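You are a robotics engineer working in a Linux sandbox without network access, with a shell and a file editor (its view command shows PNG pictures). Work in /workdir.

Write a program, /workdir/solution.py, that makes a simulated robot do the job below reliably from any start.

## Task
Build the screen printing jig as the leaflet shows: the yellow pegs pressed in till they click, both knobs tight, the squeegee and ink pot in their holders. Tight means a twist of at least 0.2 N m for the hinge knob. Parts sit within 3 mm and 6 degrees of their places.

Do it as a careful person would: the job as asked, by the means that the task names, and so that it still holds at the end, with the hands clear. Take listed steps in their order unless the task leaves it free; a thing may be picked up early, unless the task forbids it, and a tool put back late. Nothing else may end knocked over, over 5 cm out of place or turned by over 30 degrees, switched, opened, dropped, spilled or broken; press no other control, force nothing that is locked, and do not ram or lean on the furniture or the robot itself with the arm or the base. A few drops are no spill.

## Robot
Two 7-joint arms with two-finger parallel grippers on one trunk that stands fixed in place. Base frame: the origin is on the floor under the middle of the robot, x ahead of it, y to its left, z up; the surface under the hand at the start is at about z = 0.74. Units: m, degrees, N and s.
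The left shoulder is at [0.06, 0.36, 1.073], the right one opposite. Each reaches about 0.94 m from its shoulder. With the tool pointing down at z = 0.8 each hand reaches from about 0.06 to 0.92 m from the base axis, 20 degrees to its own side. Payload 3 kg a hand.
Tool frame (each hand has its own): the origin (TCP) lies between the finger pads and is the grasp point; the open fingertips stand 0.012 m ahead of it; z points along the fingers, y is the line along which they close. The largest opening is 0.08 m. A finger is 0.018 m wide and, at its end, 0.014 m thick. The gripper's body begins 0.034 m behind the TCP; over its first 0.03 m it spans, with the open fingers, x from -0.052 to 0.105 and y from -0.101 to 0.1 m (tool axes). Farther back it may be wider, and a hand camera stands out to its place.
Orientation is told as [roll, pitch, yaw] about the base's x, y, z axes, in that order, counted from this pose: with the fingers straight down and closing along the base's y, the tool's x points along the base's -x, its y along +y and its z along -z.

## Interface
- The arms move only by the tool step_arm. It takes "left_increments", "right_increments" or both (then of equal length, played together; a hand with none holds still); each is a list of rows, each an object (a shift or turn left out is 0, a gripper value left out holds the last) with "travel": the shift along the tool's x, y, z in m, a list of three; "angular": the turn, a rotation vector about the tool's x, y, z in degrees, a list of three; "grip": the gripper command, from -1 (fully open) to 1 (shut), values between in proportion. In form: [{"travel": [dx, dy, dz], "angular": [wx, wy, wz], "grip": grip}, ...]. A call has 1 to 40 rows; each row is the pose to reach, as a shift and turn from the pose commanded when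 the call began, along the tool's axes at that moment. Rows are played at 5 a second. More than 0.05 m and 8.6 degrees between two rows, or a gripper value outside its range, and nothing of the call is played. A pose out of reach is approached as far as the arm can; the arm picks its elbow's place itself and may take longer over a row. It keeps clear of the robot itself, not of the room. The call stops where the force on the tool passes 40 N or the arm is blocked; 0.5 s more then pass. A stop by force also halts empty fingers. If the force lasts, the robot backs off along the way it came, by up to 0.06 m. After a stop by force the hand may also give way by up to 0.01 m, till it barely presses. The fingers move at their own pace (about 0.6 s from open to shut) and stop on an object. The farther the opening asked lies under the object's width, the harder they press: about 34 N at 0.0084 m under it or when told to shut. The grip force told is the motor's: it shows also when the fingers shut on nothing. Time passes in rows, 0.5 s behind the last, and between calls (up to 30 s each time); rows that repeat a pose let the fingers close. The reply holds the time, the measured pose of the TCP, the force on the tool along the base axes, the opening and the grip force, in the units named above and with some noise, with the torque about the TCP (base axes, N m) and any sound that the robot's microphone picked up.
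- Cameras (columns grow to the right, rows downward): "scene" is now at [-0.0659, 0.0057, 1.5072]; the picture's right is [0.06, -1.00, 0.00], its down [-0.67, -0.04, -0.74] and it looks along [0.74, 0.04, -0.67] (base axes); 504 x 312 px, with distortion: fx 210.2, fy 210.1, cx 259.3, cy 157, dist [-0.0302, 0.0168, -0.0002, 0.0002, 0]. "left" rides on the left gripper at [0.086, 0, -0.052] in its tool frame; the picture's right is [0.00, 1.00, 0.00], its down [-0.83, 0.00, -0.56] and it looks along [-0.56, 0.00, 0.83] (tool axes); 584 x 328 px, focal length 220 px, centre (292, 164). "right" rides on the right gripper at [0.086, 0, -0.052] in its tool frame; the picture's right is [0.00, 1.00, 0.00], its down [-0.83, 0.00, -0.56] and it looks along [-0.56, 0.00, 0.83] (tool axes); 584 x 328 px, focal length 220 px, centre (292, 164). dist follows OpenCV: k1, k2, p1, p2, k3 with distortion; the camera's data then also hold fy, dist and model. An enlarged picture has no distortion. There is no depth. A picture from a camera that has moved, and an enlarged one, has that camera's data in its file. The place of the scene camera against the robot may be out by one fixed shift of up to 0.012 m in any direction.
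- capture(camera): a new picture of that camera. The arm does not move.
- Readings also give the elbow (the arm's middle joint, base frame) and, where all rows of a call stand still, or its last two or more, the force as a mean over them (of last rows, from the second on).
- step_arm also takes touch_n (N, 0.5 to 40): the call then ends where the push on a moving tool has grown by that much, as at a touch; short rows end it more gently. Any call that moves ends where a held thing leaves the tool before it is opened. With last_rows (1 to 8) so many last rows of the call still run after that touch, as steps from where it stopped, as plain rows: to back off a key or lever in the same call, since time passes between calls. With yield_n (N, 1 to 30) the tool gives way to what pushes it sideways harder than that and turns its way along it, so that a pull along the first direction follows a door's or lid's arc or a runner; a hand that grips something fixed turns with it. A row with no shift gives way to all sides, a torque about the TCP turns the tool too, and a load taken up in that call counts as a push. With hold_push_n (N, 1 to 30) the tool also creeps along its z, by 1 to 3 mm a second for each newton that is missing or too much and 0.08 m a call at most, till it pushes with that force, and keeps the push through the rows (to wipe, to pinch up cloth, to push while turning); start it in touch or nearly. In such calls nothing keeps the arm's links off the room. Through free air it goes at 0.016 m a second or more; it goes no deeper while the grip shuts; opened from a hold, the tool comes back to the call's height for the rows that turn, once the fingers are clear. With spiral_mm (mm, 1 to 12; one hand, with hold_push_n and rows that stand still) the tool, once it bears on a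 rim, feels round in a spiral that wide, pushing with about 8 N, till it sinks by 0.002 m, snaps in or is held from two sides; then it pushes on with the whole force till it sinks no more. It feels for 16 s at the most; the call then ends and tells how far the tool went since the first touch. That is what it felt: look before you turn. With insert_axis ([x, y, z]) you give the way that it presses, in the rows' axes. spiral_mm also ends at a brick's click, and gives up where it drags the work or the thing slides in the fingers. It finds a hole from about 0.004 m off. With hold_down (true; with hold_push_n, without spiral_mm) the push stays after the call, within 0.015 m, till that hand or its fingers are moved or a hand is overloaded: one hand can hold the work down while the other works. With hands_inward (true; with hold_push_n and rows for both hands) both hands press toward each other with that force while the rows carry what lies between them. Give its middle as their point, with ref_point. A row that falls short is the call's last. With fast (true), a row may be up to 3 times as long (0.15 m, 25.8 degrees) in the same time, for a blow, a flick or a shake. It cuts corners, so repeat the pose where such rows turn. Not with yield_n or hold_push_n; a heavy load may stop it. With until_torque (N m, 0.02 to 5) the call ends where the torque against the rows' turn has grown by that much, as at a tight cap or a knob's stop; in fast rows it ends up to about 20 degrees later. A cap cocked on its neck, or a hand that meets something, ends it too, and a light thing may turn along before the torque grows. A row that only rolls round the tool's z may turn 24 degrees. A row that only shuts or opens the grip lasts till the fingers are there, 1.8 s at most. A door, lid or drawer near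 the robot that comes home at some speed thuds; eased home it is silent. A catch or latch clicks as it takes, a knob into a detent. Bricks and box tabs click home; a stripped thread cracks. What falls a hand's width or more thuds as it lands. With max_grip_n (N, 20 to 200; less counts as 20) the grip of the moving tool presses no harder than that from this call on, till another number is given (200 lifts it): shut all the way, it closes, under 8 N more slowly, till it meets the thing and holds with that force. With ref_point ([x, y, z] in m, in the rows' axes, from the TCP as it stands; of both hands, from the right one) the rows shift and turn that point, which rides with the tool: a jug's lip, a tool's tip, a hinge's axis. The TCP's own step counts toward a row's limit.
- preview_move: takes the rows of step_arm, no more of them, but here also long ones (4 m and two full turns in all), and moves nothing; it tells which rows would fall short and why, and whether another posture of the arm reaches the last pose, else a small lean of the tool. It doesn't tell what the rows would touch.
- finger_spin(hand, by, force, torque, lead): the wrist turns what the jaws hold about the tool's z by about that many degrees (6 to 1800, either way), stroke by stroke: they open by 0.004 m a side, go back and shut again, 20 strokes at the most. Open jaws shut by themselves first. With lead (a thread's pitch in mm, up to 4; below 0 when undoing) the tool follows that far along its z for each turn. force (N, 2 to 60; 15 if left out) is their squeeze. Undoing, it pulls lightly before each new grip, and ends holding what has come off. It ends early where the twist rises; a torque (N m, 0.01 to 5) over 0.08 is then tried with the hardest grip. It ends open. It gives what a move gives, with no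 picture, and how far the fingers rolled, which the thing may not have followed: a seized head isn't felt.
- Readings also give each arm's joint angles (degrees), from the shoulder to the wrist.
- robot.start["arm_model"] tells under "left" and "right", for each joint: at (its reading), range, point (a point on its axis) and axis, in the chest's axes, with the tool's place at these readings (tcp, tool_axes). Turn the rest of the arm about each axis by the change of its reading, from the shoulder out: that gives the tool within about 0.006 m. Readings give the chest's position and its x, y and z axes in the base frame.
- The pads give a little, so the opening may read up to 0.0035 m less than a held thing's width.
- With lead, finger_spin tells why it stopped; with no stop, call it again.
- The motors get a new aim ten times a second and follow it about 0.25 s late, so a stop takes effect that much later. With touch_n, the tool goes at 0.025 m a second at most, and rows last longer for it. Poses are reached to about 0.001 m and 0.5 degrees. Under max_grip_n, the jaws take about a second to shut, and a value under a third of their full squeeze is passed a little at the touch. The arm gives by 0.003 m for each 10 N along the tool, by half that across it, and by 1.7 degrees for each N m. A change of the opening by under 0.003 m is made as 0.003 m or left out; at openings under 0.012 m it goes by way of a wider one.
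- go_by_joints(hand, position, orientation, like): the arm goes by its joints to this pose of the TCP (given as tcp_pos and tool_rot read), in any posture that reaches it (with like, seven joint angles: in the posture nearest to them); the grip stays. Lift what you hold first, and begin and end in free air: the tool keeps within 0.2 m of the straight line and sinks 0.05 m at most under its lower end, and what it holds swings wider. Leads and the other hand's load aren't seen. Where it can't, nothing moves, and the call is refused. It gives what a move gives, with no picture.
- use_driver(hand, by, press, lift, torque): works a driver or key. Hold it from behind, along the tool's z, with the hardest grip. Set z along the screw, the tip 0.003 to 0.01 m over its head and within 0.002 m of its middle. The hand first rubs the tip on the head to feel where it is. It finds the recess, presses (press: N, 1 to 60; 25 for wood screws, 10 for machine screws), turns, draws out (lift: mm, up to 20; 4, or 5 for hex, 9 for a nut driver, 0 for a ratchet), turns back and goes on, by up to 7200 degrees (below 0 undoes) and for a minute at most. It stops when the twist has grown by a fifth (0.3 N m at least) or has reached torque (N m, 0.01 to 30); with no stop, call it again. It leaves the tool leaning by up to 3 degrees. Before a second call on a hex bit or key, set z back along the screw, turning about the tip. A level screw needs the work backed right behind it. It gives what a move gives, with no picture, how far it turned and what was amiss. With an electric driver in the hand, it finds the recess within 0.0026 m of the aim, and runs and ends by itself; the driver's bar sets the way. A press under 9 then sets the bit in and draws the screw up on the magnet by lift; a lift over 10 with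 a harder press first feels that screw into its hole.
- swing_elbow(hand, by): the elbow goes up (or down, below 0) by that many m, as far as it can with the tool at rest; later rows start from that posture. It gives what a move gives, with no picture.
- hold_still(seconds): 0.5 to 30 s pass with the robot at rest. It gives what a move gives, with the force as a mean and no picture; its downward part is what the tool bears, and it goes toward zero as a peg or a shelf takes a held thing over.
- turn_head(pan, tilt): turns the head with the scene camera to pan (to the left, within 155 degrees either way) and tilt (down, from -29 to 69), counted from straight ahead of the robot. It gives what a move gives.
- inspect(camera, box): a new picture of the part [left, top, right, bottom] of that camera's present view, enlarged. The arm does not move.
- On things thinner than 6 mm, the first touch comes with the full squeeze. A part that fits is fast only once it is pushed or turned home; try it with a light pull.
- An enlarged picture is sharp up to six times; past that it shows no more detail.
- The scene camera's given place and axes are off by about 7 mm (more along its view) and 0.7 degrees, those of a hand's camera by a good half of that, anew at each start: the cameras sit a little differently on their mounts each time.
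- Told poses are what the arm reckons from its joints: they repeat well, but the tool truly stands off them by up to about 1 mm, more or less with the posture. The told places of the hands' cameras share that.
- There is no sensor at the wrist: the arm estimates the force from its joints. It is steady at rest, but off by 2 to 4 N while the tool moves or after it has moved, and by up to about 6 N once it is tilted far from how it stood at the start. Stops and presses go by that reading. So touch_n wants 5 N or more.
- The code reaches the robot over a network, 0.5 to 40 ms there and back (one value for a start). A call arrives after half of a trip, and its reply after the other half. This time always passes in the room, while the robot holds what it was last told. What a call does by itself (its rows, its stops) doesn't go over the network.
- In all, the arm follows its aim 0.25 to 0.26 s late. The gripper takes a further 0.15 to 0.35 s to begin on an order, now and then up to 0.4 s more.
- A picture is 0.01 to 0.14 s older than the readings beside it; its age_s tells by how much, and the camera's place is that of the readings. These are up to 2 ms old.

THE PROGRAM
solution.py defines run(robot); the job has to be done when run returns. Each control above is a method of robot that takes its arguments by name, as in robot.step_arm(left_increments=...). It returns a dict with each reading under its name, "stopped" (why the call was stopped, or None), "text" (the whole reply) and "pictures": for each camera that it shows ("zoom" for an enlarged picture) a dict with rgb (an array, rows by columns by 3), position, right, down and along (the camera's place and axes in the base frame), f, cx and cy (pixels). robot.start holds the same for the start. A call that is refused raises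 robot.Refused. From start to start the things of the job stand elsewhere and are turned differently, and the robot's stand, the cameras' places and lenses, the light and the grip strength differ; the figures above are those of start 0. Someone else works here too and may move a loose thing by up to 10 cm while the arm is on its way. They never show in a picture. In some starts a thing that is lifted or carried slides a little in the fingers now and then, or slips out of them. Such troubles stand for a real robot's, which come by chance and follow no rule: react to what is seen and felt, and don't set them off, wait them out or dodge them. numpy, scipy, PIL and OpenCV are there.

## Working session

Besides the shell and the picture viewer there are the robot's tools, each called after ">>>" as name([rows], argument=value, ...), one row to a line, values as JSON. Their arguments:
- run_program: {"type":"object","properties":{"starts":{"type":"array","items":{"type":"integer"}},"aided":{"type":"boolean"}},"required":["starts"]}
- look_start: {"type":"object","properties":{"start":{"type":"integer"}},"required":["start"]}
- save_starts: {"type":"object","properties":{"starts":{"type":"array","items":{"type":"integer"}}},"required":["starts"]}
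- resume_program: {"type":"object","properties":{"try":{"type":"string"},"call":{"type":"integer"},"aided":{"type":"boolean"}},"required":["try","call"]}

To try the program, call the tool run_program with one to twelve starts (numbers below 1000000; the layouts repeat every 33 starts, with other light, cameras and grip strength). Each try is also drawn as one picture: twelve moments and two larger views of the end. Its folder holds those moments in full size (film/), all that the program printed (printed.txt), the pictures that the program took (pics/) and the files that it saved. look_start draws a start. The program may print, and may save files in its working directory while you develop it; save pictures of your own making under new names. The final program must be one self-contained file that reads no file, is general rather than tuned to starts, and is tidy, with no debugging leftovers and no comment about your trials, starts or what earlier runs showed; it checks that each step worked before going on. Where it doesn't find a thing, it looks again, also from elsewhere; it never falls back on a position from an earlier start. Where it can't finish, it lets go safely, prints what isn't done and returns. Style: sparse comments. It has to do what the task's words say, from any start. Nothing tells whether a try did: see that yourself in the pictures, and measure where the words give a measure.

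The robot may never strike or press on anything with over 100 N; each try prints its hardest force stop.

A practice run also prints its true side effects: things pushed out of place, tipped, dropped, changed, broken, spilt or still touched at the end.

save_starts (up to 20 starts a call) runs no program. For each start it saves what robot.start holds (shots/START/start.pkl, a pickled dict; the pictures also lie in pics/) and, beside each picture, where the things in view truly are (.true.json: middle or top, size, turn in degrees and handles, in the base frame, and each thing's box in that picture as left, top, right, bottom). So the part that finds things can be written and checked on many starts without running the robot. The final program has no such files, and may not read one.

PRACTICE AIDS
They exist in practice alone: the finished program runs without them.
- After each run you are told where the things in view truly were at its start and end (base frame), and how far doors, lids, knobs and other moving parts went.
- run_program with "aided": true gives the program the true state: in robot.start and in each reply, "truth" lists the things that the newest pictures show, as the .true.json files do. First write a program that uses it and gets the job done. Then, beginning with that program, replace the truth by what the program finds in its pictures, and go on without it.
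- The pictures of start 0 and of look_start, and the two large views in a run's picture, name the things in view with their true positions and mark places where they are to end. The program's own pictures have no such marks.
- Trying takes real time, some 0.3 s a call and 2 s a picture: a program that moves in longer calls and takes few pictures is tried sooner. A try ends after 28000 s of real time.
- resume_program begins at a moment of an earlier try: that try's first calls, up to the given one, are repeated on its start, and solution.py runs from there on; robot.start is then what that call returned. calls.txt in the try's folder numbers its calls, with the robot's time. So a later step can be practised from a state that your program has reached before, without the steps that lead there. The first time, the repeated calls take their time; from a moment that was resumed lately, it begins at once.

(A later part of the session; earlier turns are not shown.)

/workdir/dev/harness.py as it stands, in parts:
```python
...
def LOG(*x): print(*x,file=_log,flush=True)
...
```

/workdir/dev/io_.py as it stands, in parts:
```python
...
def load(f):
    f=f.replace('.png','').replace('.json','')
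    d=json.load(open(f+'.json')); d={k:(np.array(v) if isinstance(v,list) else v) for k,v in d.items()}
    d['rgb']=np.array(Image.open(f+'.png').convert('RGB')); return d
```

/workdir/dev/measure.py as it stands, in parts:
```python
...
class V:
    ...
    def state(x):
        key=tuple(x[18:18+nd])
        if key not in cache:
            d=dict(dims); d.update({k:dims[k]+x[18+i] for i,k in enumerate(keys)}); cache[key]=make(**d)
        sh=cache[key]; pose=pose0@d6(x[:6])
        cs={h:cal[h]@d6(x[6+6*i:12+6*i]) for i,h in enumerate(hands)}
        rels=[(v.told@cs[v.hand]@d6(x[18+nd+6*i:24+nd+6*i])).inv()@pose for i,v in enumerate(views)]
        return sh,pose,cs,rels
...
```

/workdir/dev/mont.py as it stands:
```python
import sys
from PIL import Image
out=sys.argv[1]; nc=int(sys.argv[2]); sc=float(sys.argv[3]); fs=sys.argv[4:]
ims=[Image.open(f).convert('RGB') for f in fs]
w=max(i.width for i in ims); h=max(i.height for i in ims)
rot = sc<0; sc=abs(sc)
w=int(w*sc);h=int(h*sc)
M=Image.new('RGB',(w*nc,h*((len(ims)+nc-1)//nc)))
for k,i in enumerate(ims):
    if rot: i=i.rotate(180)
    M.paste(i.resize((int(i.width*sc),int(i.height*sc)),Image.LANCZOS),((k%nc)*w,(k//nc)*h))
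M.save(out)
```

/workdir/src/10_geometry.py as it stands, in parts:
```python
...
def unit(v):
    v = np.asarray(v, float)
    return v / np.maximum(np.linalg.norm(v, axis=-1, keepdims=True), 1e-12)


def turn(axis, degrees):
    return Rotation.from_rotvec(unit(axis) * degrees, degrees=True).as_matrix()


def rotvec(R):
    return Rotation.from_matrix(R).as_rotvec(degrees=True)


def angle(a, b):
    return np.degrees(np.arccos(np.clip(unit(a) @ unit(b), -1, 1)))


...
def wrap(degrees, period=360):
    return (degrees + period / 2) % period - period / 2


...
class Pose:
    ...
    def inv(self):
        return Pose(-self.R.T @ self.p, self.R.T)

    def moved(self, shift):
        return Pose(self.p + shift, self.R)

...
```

>>> resume_program(try="runs/008_start0", call=78, aided=true)

```text
start 0: the program ran to its end; ended at 355 s after 30 calls; force stops 0; side effects: none; picture: runs/010_start0/film.png
truly, at the start (base frame, m): printing jig base middle [0.732, 0.05, 0.771], turned -90.0 degrees; screen bumper middle [0.697, -0.305, 0.761], turned 44.0 degrees; tag platen middle [0.837, -0.389, 0.755], turned -44.0 degrees; hinge shim middle [0.667, 0.469, 0.758], turned 94.0 degrees; hinge block middle [0.632, 0.407, 0.759], turned -89.0 degrees; keeper plate middle [0.633, 0.354, 0.759], turned -89.0 degrees; hinge shim middle [0.627, -0.356, 0.752], turned 115.0 degrees; hinge block middle [0.629, -0.251, 0.759], turned -94.0 degrees; keeper plate middle [0.633, -0.198, 0.759], turned -94.0 degrees; tag screen middle [0.873, 0.39, 0.756], turned -173.0 degrees; tag squeegee middle [0.858, -0.257, 0.757], turned 60.0 degrees; sealed ink pot middle [0.635, 0.235, 0.77], turned -89.0 degrees; register peg middle [0.731, -0.144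, 0.763], turned -94.0 degrees; register peg middle [0.691, -0.2, 0.755], turned -155.0 degrees; register peg middle [0.767, -0.225, 0.755], turned 49.0 degrees; hinge knob middle [0.634, 0.295, 0.757], turned -89.0 degrees
truly, at the end (base frame, m): printing jig base middle [0.693, 0.047, 0.771], turned -91.0 degrees; screen bumper middle [0.697, -0.305, 0.761], turned 44.0 degrees; tag platen middle [0.837, -0.389, 0.755], turned -44.0 degrees; hinge shim middle [0.667, 0.469, 0.758], turned 94.0 degrees; hinge block middle [0.632, 0.407, 0.759], turned -89.0 degrees; keeper plate middle [0.633, 0.354, 0.759], turned -89.0 degrees; hinge shim middle [0.766, -0.039, 0.759], turned 89.0 degrees; hinge block middle [0.767, -0.039, 0.774], turned -91.0 degrees; keeper plate middle [0.766, -0.039, 0.788], turned -91.0 degrees; tag screen middle [0.873, 0.39, 0.756], turned -173.0 degrees; tag squeegee middle [0.858, -0.257, 0.757], turned 60.0 degrees; sealed ink pot middle [0.635, 0.235, 0.77], turned -89.0 degrees; register peg middle [0.63, 0.084, 0.759], turned -95.0 degrees; register peg middle [0.691, -0.2, 0.755], turned -155.0 degrees; register peg middle [0.767, -0.225, 0.755], turned 49.0 degrees; hinge knob middle [0.634, 0.295, 0.757], turned -89.0 degrees
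```

```bash
cd /workdir; cut -c1-300 runs/010_start0/log.txt | grep -v inspect; python dev/mont.py /tmp/m3.png 3 -0.8 $(ls runs/010_start0/pics/*zoom.png | sed -n '2,7p')
```

```text
  [1] t147(1.6) r step_a4  [ 700.5 -128.5  948.6] [ 0.1  0.3 -0.1] F [-3.5 -1.9 -0.7] T [ 0.01 -0.3  -0.14] w36.4 g0 
{'name': 'keeper plate', 'centre': [0.766, -0.038, 0.788], 'size': [0.022, 0.066, 0.006], 'yaw': -91.0, 'tilt': 0, 'foot_top_z': [0.785, 0.791]}
  [3] t149(1.4) r step_a3  [ 662.5 -129.8  868.6] [ 0.1 -0.2 -0.1] F [-0.7  0.2 -0.5] T [-0.14 -0.07 -0.13] w45.2 g0 
  [4] t150(0.9) r step_a3  [ 661.7 -128.4  778.2] [ 0.1 -0.1  0.3] F [-2.6 -0.4 -0.2] T [-0.04 -0.22 -0.05] w45.2 g0 
  [5] t151(0.8) r step_a2 {'touch_n': 8} [ 662.1 -127.5  767. ] [-0.4 -0.1 -0.1] F [-2.8 -1.9 -0.4] T [ 0.06 -0.23  0.02] w45.2 g0 
  [6] t152(1.4) r step_a1  [ 662.1 -127.4  767. ] [-0.4 -0.1 -0.1] F [-2.6 -1.7 -0.2] T [ 0.06 -0.21  0.02] w26.5 g34 
  [7] t154(2.8) r step_a6  [ 661.9 -128.5  867.2] [ 0.1  0.3 -0.1] F [-1.   0.  -0.5] T [-0.12 -0.06  0.01] w26.5 g34 
  [8] t156(3.5) r step_a9  [788.  -37.5 852.2] [ 0.  0. 60.] F [-1.8 -0.8 -1.4] T [ 0.01 -0.1  -0.1 ] w26.5 g34 
  [9] t157(1.5) r step_a3  [788.  -39.  825.4] [ 0.  0. 60.] F [-1.6 -1.6 -1.2] T [ 0.03 -0.1  -0.04] w26.5 g34 
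  [11] t160(5.5) r step_a18 {'touch_n': 6} [788.  -39.2 815.7] [-0.2  0.  59.9] F [-2.7 -1.9  0.2] T [-0.02 -0.2   0.  ] w26.5 g34 stopped in row 12: TOUCH~line
  [13] t162(3.9) r step_a4 {'hold_push_n': 5, 'until_torque': 0.2} [788.  -39.1 815.6] [-0.2 -0.2 19.9] F [-5.2 -4.5  5. ] T [ 0.01 -0.04 -0.01] w26.5 g34 
  [14] t163(5.2) r step_a4 {'hold_push_n': 5, 'until_torque': 0.2} [788.  -39.  815.5] [  0.1  -0.3 -19.6] F [-6.6 -3.2  5.6] T [-0.07 -0.03  0.04] w26.5 g34 
  [15] t165(3.9) r step_a4 {'hold_push_n': 5, 'until_torque': 0.2} [788.1 -39.  815.4] [  0.1  -0.2 -59.8] F [-5.7 -2.   3.4] T [-0.05 -0.2  -0.01] w26.5 g34 
  [16] t166(3.7) r step_a4 {'hold_push_n': 5, 'until_torque': 0.2} [788.2 -39.  815.3] [  0.2   0.1 -99.9] F [-7.9 -5.4  6.7] T [-0.01 -0.15  0.05] w26.5 g34 
  [18] t168(3.0) r step_a1  [788.2 -39.1 815.2] [  0.1   0.1 -99.9] F [-2.1 -0.9 -1.9] T [-0.1  -0.18  0.01] w40.5 g0 
  [20] t229(93.7) r finger0 {'hand': 'right', 'by': 720, 'lead': 1, 'torque': 0.3} [788.2 -38.6 812.3] [-0.9 -0.4 79.2] F [-2.5 -1.3 -0.8] T [ 0.01 -0.24  0.02] w41.8 g0 fingers rolled: 720.0 | strokes: 6
  [22] t280(92.6) r finger0 {'hand': 'right', 'by': 720, 'lead': 1, 'torque': 0.3} [788.  -39.2 810.2] [-1.3 -1.2 78.6] F [-1.8 -1.4 -3.4] T [ 0.07 -0.15 -0.01] w41.5 g0 fingers rolled: 720.0 | strokes: 6
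  [24] t329(90.5) r finger0 {'hand': 'right', 'by': 720, 'lead': 1, 'torque': 0.3} [788.5 -39.8 808.3] [ -0.6  -0.1 115.1] F [-1.5  0.6 -0.5] T [-0.21 -0.16 -0.05] w41.1 g0 fingers rolled: 549.0 | strokes: 6 | stopped: the twist at the wrist rose to the torque asked for
  [26] t342(19.8) r finger0 {'hand': 'right', 'by': 720, 'lead': 1, 'torque': 0.3} [788.4 -39.8 808.4] [  0.   -0.1 112.4] F [-1.9 -1.6 -1.7] T [ 0.13 -0.29  0.05] w41.1 g0 fingers rolled: 0.0 | strokes: 2 | stopped: the twist at the wrist rose to the torque asked for
  [28] t354(21.4) r finger0 {'hand': 'right', 'by': 720, 'lead': 1, 'torque': 0.3} [788.3 -39.4 808.4] [  0.   -0.1 110.6] F [-2.1 -1.8 -1.5] T [ 0.12 -0.23 -0.07] w41.1 g0 fingers rolled: 1.0 | strokes: 2 | stopped: the twist at the wrist rose to the torque asked for
  [30] t355(0.8) r step_a2  [787.7 -39.3 887.6] [  0.1  -0.1 110.6] F [-0.7  0.4 -2.1] T [-0.16 -0.09 -0.03] w41.1 g0 
real time 363.2170789241791
```

```bash
cd /workdir; ls runs | tail -3; ls /tmp/m3.png
```

```text
008_start0
009_start0
010_start0
/tmp/m3.png
```

View /tmp/m3.png

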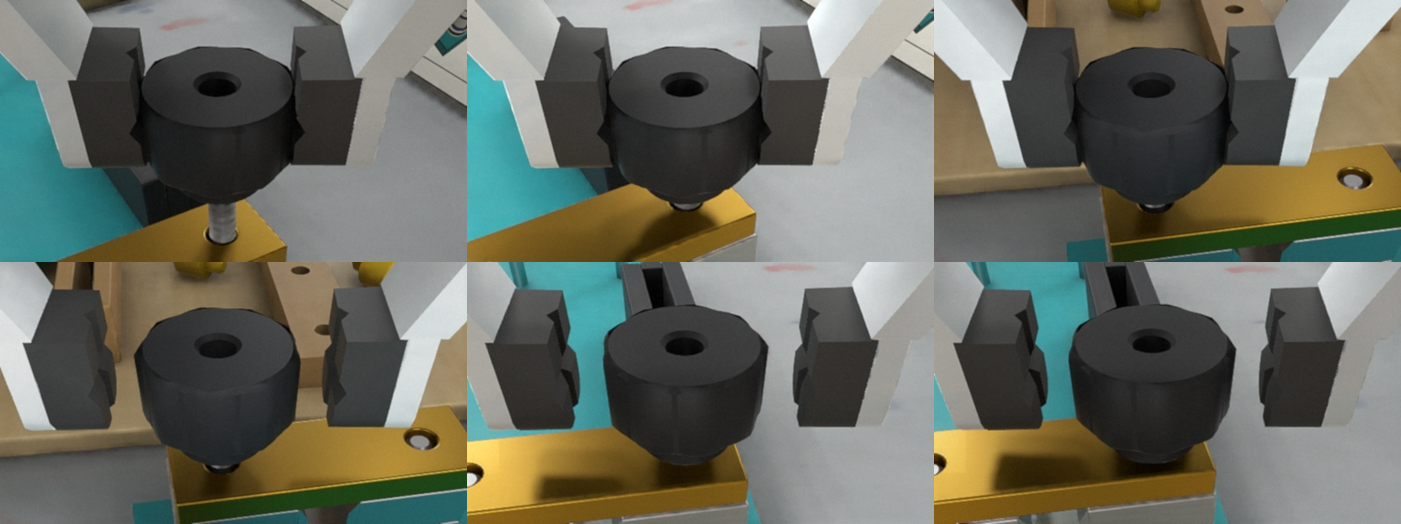

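```bash
cd /workdir
python - <<'EOF'
import json
for s in range(20):
    d=json.load(open(f'/workdir/shots/{s}/pics/000_scene.true.json'))
    d=d if isinstance(d,list) else d['things']
    b=[t for t in d if 'base' in t['name']][0]
    print(s,b['centre'],b['yaw'],b['foot_top_z'],len(d),end=' | ')
EOF
cat > src/30_arm.py <<'EOF'


# ---------------------------------------------------------------- arms

DOWN = np.diag([-1.0, 1.0, -1.0])
LENS = np.array([0.086, 0, -0.052])
GAZE = unit([-0.43, 0, 0.9])  # middle of the part of a hand camera's view that the fingers leave free
WIDE_OPEN = 0.08
ARM_LENGTH = 0.712


class Setback(Exception):
    """A step did not work out."""


def tool_axes(yaw, lean=(0, 0)):
    """Fingers down, leant by a level rotation vector, then turned by yaw (degrees)."""
    return turn(Z, yaw) @ Rotation.from_rotvec([*lean, 0], degrees=True).as_matrix() @ DOWN


def tool_yaw(R):
    return np.degrees(np.arctan2(-R[..., 1, 0] - R[..., 0, 1], R[..., 1, 1] - R[..., 0, 0]))


class Link:
    """The robot and its latest readings."""

    def __init__(self, robot):
        self.robot, self.state = robot, dict(robot.start)

    def call(self, name, **arguments):
        reply = getattr(self.robot, name)(**arguments)
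        self.state.update(reply)
        return reply


class Arm:
    def __init__(self, link, side):
        self.link, self.side = link, side
        self.sign = 1 if side == "left" else -1
        self.shoulder = np.array(link.state["chest position"]) + [0.06, 0.36 * self.sign, 0]
        self.lens_error = Pose()
        self.aim = self.pose

    def read(self, name):
        return np.array(self.link.state[f"{self.side}_{name}"], float)

    @property
    def pose(self):
        R = Rotation.from_euler("xyz", self.read("tool_rot"), degrees=True).as_matrix()
        return Pose(self.read("tcp_pos"), R @ DOWN)

    @property
    def width(self):
        return float(self.read("grip_width"))

    def stretch(self, pose):
        """Distance from the shoulder to the wrist."""
        z = pose.R[..., 2]
        d = pose.p - 0.207 * z - self.shoulder
        along = (d * z).sum(-1)
        across = np.sqrt(np.maximum((d * d).sum(-1) - along ** 2, 0))
        return np.hypot(along, across - 0.088)

    def bearing(self, p):
        d = p - self.shoulder
        return np.degrees(np.arctan2(d[..., 1], d[..., 0]))

    def twist(self, pose):
        """How far the last joint is from the middle of its range."""
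        return wrap(tool_yaw(pose.R) - self.bearing(pose.p) + 45 * self.sign)

    def within_reach(self, pose, length=ARM_LENGTH):
        inward = unit((self.shoulder - pose.p) * [1, 1, 0])
        for _ in range(4):
            pose = pose.moved(inward * max(self.stretch(pose) - length, 0))
        return pose

    def path(self, poses, step, swing=7.5):
        """Poses in small steps through the given ones, turning the way the wrist allows."""
        def coordinates(pose):
            yaw = tool_yaw(pose.R)
            lean = rotvec(turn(Z, -yaw) @ pose.R @ DOWN)[:2]
            return np.r_[pose.p, self.twist(pose) + self.bearing(pose.p) - 45 * self.sign, lean]

        out = []
        for a, b in zip(poses, poses[1:]):
            length = max(self.stretch(a), self.stretch(b), ARM_LENGTH)
            start = coordinates(a)
            d = coordinates(b) - start
            n = int(np.ceil(max(np.linalg.norm(d[:3]) / step, np.linalg.norm(d[3:]) / swing, 1e-3)))
            for c in start + np.outer(np.arange(1, n + 1) / n, d):
                out.append(self.within_reach(Pose(c[:3], tool_axes(c[3], c[4:])), length))
        return out

    def rows(self, poses):
        rows, last = [], np.zeros(3)
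        for pose in poses:
            change = self.aim.inv() @ pose
            v = rotvec(change.R)
            last = min((v, v - 360 * unit(v)), key=lambda w: np.linalg.norm(w - last))
            rows.append({"travel": change.p.tolist(), "angular": last.tolist()})
        return rows

    def follow(self, poses, opening=None, **options):
        """Plays the poses as rows. Returns whether the tool got through unhindered."""
        while poses:
            turns = [np.linalg.norm(rotvec(self.aim.R.T @ pose.R)) for pose in poses[:40]]
            count = next((i for i, t in enumerate(turns) if t > 165), len(turns))
            part, poses = poses[:count], poses[count:]
            rows = self.rows(part)
            if opening is not None:
                rows[0]["grip"] = 1 - 2 * opening / WIDE_OPEN
            reply = self.link.call("step_arm", **{self.side + "_increments": rows}, **options)
            if reply["stopped"] or "out of reach" in reply["text"]:
                self.aim = self.pose
                return False
            self.aim = self.pose if "hold_push_n" in options else part[-1]
        return True

    def move(self, *targets, step=0.04, **options):
        poses = self.path([self.aim, *targets], step)
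        return self.follow(poses + poses[-1:], **options)

    def set_jaws(self, opening, **options):
        return self.link.call("step_arm", **{self.side + "_increments": [{"grip": 1 - 2 * opening / WIDE_OPEN}]}, **options)

    def vantage(self, point, distance, side_on, slant):
        """A tool pose that shows the point from a side, at a slant from the vertical (degrees)."""
        R = tool_axes(self.bearing(point) - self.sign * side_on, (0, angle(GAZE, Z) - slant))
        return self.within_reach(Pose(point - R @ (LENS + distance * GAZE), R), ARM_LENGTH - 0.01)

    def picture(self, points, tiles=1):
        """An enlarged picture that frames the points, pieced together from tiles by tiles parts."""
        wide = self.link.state["wide"][self.side]
        seen = (self.pose @ wide["mount"] @ self.lens_error).inv() @ points
        pixels = wide["centre"] + wide["f"] * seen[:, :2] / np.maximum(seen[:, 2:], 0.01)
        low, high = np.clip([pixels.min(0), pixels.max(0)], 0, wide["size"])
        size = wide["size"] * np.clip(((high - low) / wide["size"]).max(), tiles / 5, 1)
        corner = np.clip((low + high - size) / 2, 0, wide["size"] - size)
        grid = [[corner + size * (i, j) / tiles for i in range(tiles)] for j in range(tiles)]
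        return [[self.link.call("inspect", camera=self.side, box=[*c, *(c + size / tiles)])["pictures"]["zoom"]
                 for c in row] for row in grid]
EOF
cat > dev/t4.py <<'EOF'

import pickle
def run(robot):
    L=Link(robot); arms=[Arm(L,'right'),Arm(L,'left')]
    def campose(p): return Pose(p['position'],Rotation.from_matrix(np.c_[p['right'],p['down'],p['along']]).as_matrix())
    L.state['wide']={}
    for a in arms:
        p=robot.start['pictures'][a.side]
        L.state['wide'][a.side]=dict(mount=a.pose.inv()@campose(p),f=p['f'],centre=np.array([p['cx'],p['cy']]),size=np.array(p['rgb'].shape[1::-1]))
    def park(a): return a.move(Pose([0.42,0.5*a.sign,1.02],DOWN))
    for a in arms: park(a)
    p=robot.capture(camera='scene')['pictures']['scene']; data={'scene':p,'views':[]}
    hsv=cv2.cvtColor(p['rgb'],cv2.COLOR_RGB2HSV)
    v,u=np.nonzero((abs(hsv[...,0].astype(int)-92)<12)&(hsv[...,1]>110)&(hsv[...,2]>50))
    c=campose(p); r=np.c_[(u-p['cx'])/p['f'],(v-p['cy'])/p['f'],0*u+1]@c.R.T
    P=c.p+r*((0.755-c.p[2])/r[:,2:]); P=P[(P[:,0]<1.0)&(P[:,0]>0.4)&(abs(P[:,1])<0.5)]
    B=np.median(P,0); LOG(B)
    ring=np.array([[np.cos(t),np.sin(t),0] for t in np.arange(12)*np.pi/6])
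    for a in arms:
        for side_on,slant in ((-70,28),(0,48),(70,18),(165,2)):
            a.move(a.vantage(B,0.27,side_on,slant)); data['views'].append(('cal',a.side,a.pose.p,a.pose.R,a.width,a.picture(B+0.19*ring)))
        T=B+[0.02,0.3*a.sign,-0.005]
        for side_on,slant in ((170,12),(55,20),(-60,22)):
            a.move(a.vantage(T,0.39,side_on,slant)); data['views'].append(('tray',a.side,a.pose.p,a.pose.R,a.width,a.picture(T+0.22*ring,2)))
        park(a)
    pickle.dump(data,open('data.pkl','wb'))
EOF
cat src/10_geometry.py src/30_arm.py dev/t4.py dev/harness.py > solution.py
```

```text
0 [0.732, 0.05, 0.771] -90.0 [0.74, 0.803] 16 | 1 [0.732, -0.05, 0.771] -90.0 [0.74, 0.803] 16 | 2 [0.732, 0.0, 0.771] -90.0 [0.74, 0.803] 16 | 3 [0.732, -0.1, 0.771] -90.0 [0.74, 0.803] 16 | 4 [0.782, -0.15, 0.771] -90.0 [0.74, 0.803] 16 | 5 [0.732, -0.05, 0.771] -90.0 [0.74, 0.803] 16 | 6 [0.771, -0.01, 0.771] -2.0 [0.74, 0.803] 16 | 7 [0.782, -0.15, 0.771] -90.0 [0.74, 0.803] 16 | 8 [0.782, -0.1, 0.771] -90.0 [0.74, 0.803] 16 | 9 [0.732, -0.1, 0.771] -90.0 [0.74, 0.803] 16 | 10 [0.732, -0.05, 0.771] -90.0 [0.74, 0.803] 16 | 11 [0.732, -0.05, 0.771] -90.0 [0.74, 0.803] 16 | 12 [0.732, 0.05, 0.771] -90.0 [0.74, 0.803] 16 | 13 [0.732, -0.05, 0.771] -90.0 [0.74, 0.803] 16 | 14 [0.732, -0.1, 0.771] -90.0 [0.74, 0.803] 16 | 15 [0.732, 0.05, 0.771] -90.0 [0.74, 0.803] 16 | 16 [0.782, -0.1, 0.771] -90.0 [0.74, 0.803] 16 | 17 [0.732, -0.15, 0.771] -90.0 [0.74, 0.803] 16 | 18 [0.782, -0.05, 0.771] -90.0 [0.74, 0.803] 16 | 19 [0.732, -0.05, 0.771] -90.0 [0.74, 0.803] 16 | 
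```

>>> run_program(starts=[2,5])

```text
start 2: the program ran to its end; ended at 58 s after 51 calls; force stops 0; side effects: none; picture: runs/011_start2/film.png
truly, at the start (base frame, m): printing jig base middle [0.732, 0.0, 0.771], turned -90.0 degrees; screen bumper middle [0.732, -0.371, 0.761], turned 93.0 degrees; tag platen middle [0.795, -0.434, 0.755], turned 100.0 degrees; hinge shim middle [0.662, 0.422, 0.759], turned -86.0 degrees; hinge block middle [0.661, 0.163, 0.759], turned -174.0 degrees; keeper plate middle [0.637, 0.297, 0.751], turned 0.0 degrees; hinge shim middle [0.627, -0.351, 0.76], turned -90.0 degrees; hinge block middle [0.624, -0.425, 0.759], turned -158.0 degrees; keeper plate middle [0.627, -0.245, 0.759], turned -90.0 degrees; tag screen middle [0.801, 0.295, 0.756], turned -90.0 degrees; tag squeegee middle [0.797, -0.173, 0.775], turned -170.0 degrees; sealed ink pot middle [0.742, 0.43, 0.77], turned 72.0 degrees; register peg middle [0.722, -0.185, 0.763], turned -90.0 degrees; register peg middle [0.667, -0.315, 0.755], turned -54.0 degrees; register peg middle [0.722, -0.285, 0.763], turned -90.0 degrees; hinge knob middle [0.703, 0.159, 0.757], turned 4.0 degrees
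truly, at the end (base frame, m): printing jig base middle [0.732, 0.0, 0.771], turned -90.0 degrees; screen bumper middle [0.732, -0.371, 0.761], turned 93.0 degrees; tag platen middle [0.795, -0.434, 0.755], turned 100.0 degrees; hinge shim middle [0.662, 0.422, 0.759], turned -86.0 degrees; hinge block middle [0.661, 0.163, 0.759], turned -174.0 degrees; keeper plate middle [0.637, 0.297, 0.751], turned 0.0 degrees; hinge shim middle [0.627, -0.351, 0.76], turned -90.0 degrees; hinge block middle [0.624, -0.425, 0.759], turned -158.0 degrees; keeper plate middle [0.627, -0.245, 0.759], turned -90.0 degrees; tag screen middle [0.801, 0.295, 0.756], turned -90.0 degrees; tag squeegee middle [0.797, -0.173, 0.775], turned -170.0 degrees; sealed ink pot middle [0.742, 0.43, 0.77], turned 72.0 degrees; register peg middle [0.722, -0.185, 0.763], turned -90.0 degrees; register peg middle [0.667, -0.315, 0.755], turned -54.0 degrees; register peg middle [0.722, -0.285, 0.763], turned -90.0 degrees; hinge knob middle [0.703, 0.159, 0.757], turned 4.0 degrees

start 5: the program ran to its end; ended at 57 s after 51 calls; force stops 0; side effects: none; picture: runs/011_start5/film.png
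truly, at the start (base frame, m): printing jig base middle [0.732, -0.05, 0.771], turned -90.0 degrees; screen bumper middle [0.723, -0.421, 0.756], turned -2.0 degrees; tag platen middle [0.819, -0.493, 0.755], turned -119.0 degrees; hinge shim middle [0.626, 0.364, 0.76], turned -91.0 degrees; hinge block middle [0.625, 0.311, 0.759], turned -91.0 degrees; keeper plate middle [0.667, 0.247, 0.751], turned -2.0 degrees; hinge shim middle [0.624, -0.473, 0.752], turned -45.0 degrees; hinge block middle [0.619, -0.342, 0.759], turned -92.0 degrees; keeper plate middle [0.621, -0.289, 0.759], turned -92.0 degrees; tag screen middle [0.797, 0.246, 0.756], turned -91.0 degrees; tag squeegee middle [0.755, -0.337, 0.761], turned 76.0 degrees; sealed ink pot middle [0.624, 0.115, 0.77], turned -100.0 degrees; register peg middle [0.697, -0.237, 0.755], turned -21.0 degrees; register peg middle [0.678, -0.306, 0.755], turned 40.0 degrees; register peg middle [0.714, -0.333, 0.763], turned -92.0 degrees; hinge knob middle [0.755, 0.386, 0.757], turned -8.0 degrees
truly, at the end (base frame, m): printing jig base middle [0.732, -0.05, 0.771], turned -90.0 degrees; screen bumper middle [0.723, -0.421, 0.756], turned -2.0 degrees; tag platen middle [0.819, -0.493, 0.755], turned -119.0 degrees; hinge shim middle [0.626, 0.364, 0.76], turned -91.0 degrees; hinge block middle [0.625, 0.311, 0.759], turned -91.0 degrees; keeper plate middle [0.667, 0.247, 0.751], turned -2.0 degrees; hinge shim middle [0.624, -0.473, 0.752], turned -45.0 degrees; hinge block middle [0.619, -0.342, 0.759], turned -92.0 degrees; keeper plate middle [0.621, -0.289, 0.759], turned -92.0 degrees; tag screen middle [0.797, 0.246, 0.756], turned -91.0 degrees; tag squeegee middle [0.755, -0.337, 0.761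], turned 76.0 degrees; sealed ink pot middle [0.624, 0.115, 0.77], turned -100.0 degrees; register peg middle [0.697, -0.237, 0.755], turned -21.0 degrees; register peg middle [0.678, -0.306, 0.755], turned 40.0 degrees; register peg middle [0.714, -0.333, 0.763], turned -92.0 degrees; hinge knob middle [0.755, 0.386, 0.757], turned -8.0 degrees
```

```bash
cd /workdir; grep -v inspect runs/011_start2/log.txt | cut -c1-260 ; tail -1 runs/012_start5/log.txt; ls -l --time-style=full-iso runs/01[12]*/data.pkl; python - <<'EOF'
import pickle,numpy as np
from PIL import Image
d=pickle.load(open('/workdir/runs/011_start2/data.pkl','rb'))
for k,s,p,R,w,g in d['views'][3:6]:
    print(k,s,[[(round(t['f'],2),round(t['cx'],2),round(t['cy'],2),t['rgb'].shape) for t in r] for r in g])
EOF
```

```text
  [1] t3(2.0) r step_a11  [ 420.8 -499.8 1019.8] [0. 0. 0.] F [ 0.2  0.5 -1.3] T [-0.01  0.05  0.18] w80.0 g0 
  [2] t5(1.6) l step_a9  [ 419.7  500.  1020.3] [-0.1  0.  -0.1] F [-0.7  0.3 -0.1] T [-0.12  0.04  0.05] w80.0 g0 
  [3] capture scene (0.8)
[0.72 0.01 0.76]
  [4] t9(2.9) r step_a17  [687.3  33.7 945. ] [  0.   -2.4 -40.6] F [-1.6 -0.2  0.2] T [ 0.04 -0.36  0.09] w80.0 g0 
  [6] t12(2.0) r step_a11  [628.1 -41.6 920.7] [  0.1 -22.7  29.2] F [-1.1  1.3 -0.6] T [ 0.   -0.12  0.17] w80.0 g0 
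  [8] t15(2.1) r step_a12  [717.    3.3 948.7] [ 0.   7.5 99.5] F [-0.9 -1.2  1.3] T [ 0.11 -0.15  0.11] w80.0 g0 
  [10] t18(2.5) r step_a14  [669.2  -4.3 943. ] [   0.2   23.6 -165.5] F [-0.4  2.2 -0.8] T [-0.35 -0.12  0.09] w80.0 g0 
  [12] t21(1.8) r step_a10  [ 746.4 -293.  1061. ] [  0.   13.5 175.6] F [-0.3 -0.7 -1.2] T [0.05 0.02 0.22] w80.0 g0 
  [17] t25(2.8) r step_a17  [ 711.2 -338.2 1056.3] [-0.2  5.6 60.7] F [-0.8 -1.  -0.1] T [ 0.03 -0.05  0.25] w80.0 g0 
  [22] t29(2.9) r step_a17  [ 700.3 -240.7 1054.6] [ -0.2   3.6 -54.2] F [-1.  -1.6 -0.8] T [0.08 0.06 0.14] w80.0 g0 
  [27] t32(2.1) r step_a11  [ 420.9 -500.1 1020.7] [ 0.2  0.  -0.1] F [-0.5 -0.1 -0.7] T [ 0.17 -0.04  0.05] w80.0 g0 
  [28] t36(3.0) l step_a16  [687.6 -17.9 945.1] [ 0.1 -2.5 41.5] F [-0.1  1.3 -0.3] T [-0.12 -0.09  0.08] w80.0 g0 
  [30] t38(2.2) l step_a11  [626.7  55.8 920.3] [  0.2 -22.6 -28.1] F [ 0.4 -0.1  0.2] T [ 0.19  0.11 -0.08] w80.0 g0 
  [32] t41(2.3) l step_a12  [716.7  13.3 948.7] [  0.1   7.5 -98.2] F [-0.7  1.4  0. ] T [-0.11  0.    0.1 ] w80.0 g0 
  [34] t44(2.9) l step_a14  [668.3  18.6 942.9] [  0.2  23.6 166.6] F [-0.5  0.8  0.3] T [-0.02  0.04 -0.02] w80.0 g0 
  [36] t47(1.7) l step_a10  [ 746.1  309.3 1060.5] [   0.2   13.3 -174.7] F [-0.3  0.6 -1.1] T [-0.21 -0.03 -0.11] w80.0 g0 
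  [41] t51(3.1) l step_a17  [ 709.4  352.8 1056. ] [ -0.2   5.6 -59.2] F [-0.1  0.7  0.9] T [-0.09 -0.07 -0.02] w80.0 g0 
  [46] t55(2.8) l step_a17  [ 700.6  255.4 1054.5] [ 0.   3.8 55.7] F [-0.8  0.5  0.6] T [-0.02 -0.1   0.  ] w80.0 g0 
  [51] t58(2.2) l step_a11  [ 420.   499.6 1019.9] [ 0.1  0.  -0.2] F [-0.2  0.9  0.6] T [-0.08 -0.01 -0.06] w80.0 g0 
real time 58.37695622444153
-rw-r--r-- 1 agent agent 18875517 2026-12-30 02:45:24.489870502 +0000 runs/011_start2/data.pkl
-rw-r--r-- 1 agent agent 18875517 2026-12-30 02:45:21.821870405 +0000 runs/011_start5/data.pkl
cal right [[(270.4, 293.4, 201.6, (328, 584, 3))]]
tray right [[(617.7, 580.1, 460.5, (328, 584, 3)), (617.7, -3.9, 460.5, (328, 584, 3))], [(617.7, 580.1, 132.6, (328, 584, 3)), (617.7, -3.9, 132.6, (328, 584, 3))]]
tray right [[(643.3, 580.2, 479.6, (328, 584, 3)), (643.7, -3.8, 479.8, (328, 584, 3))], [(643.1, 580.1, 151.7, (328, 584, 3)), (643.1, -3.6, 151.7, (328, 584, 3))]]tail: cannot open 'runs/012_start5/log.txt' for reading: No such file or directory
```

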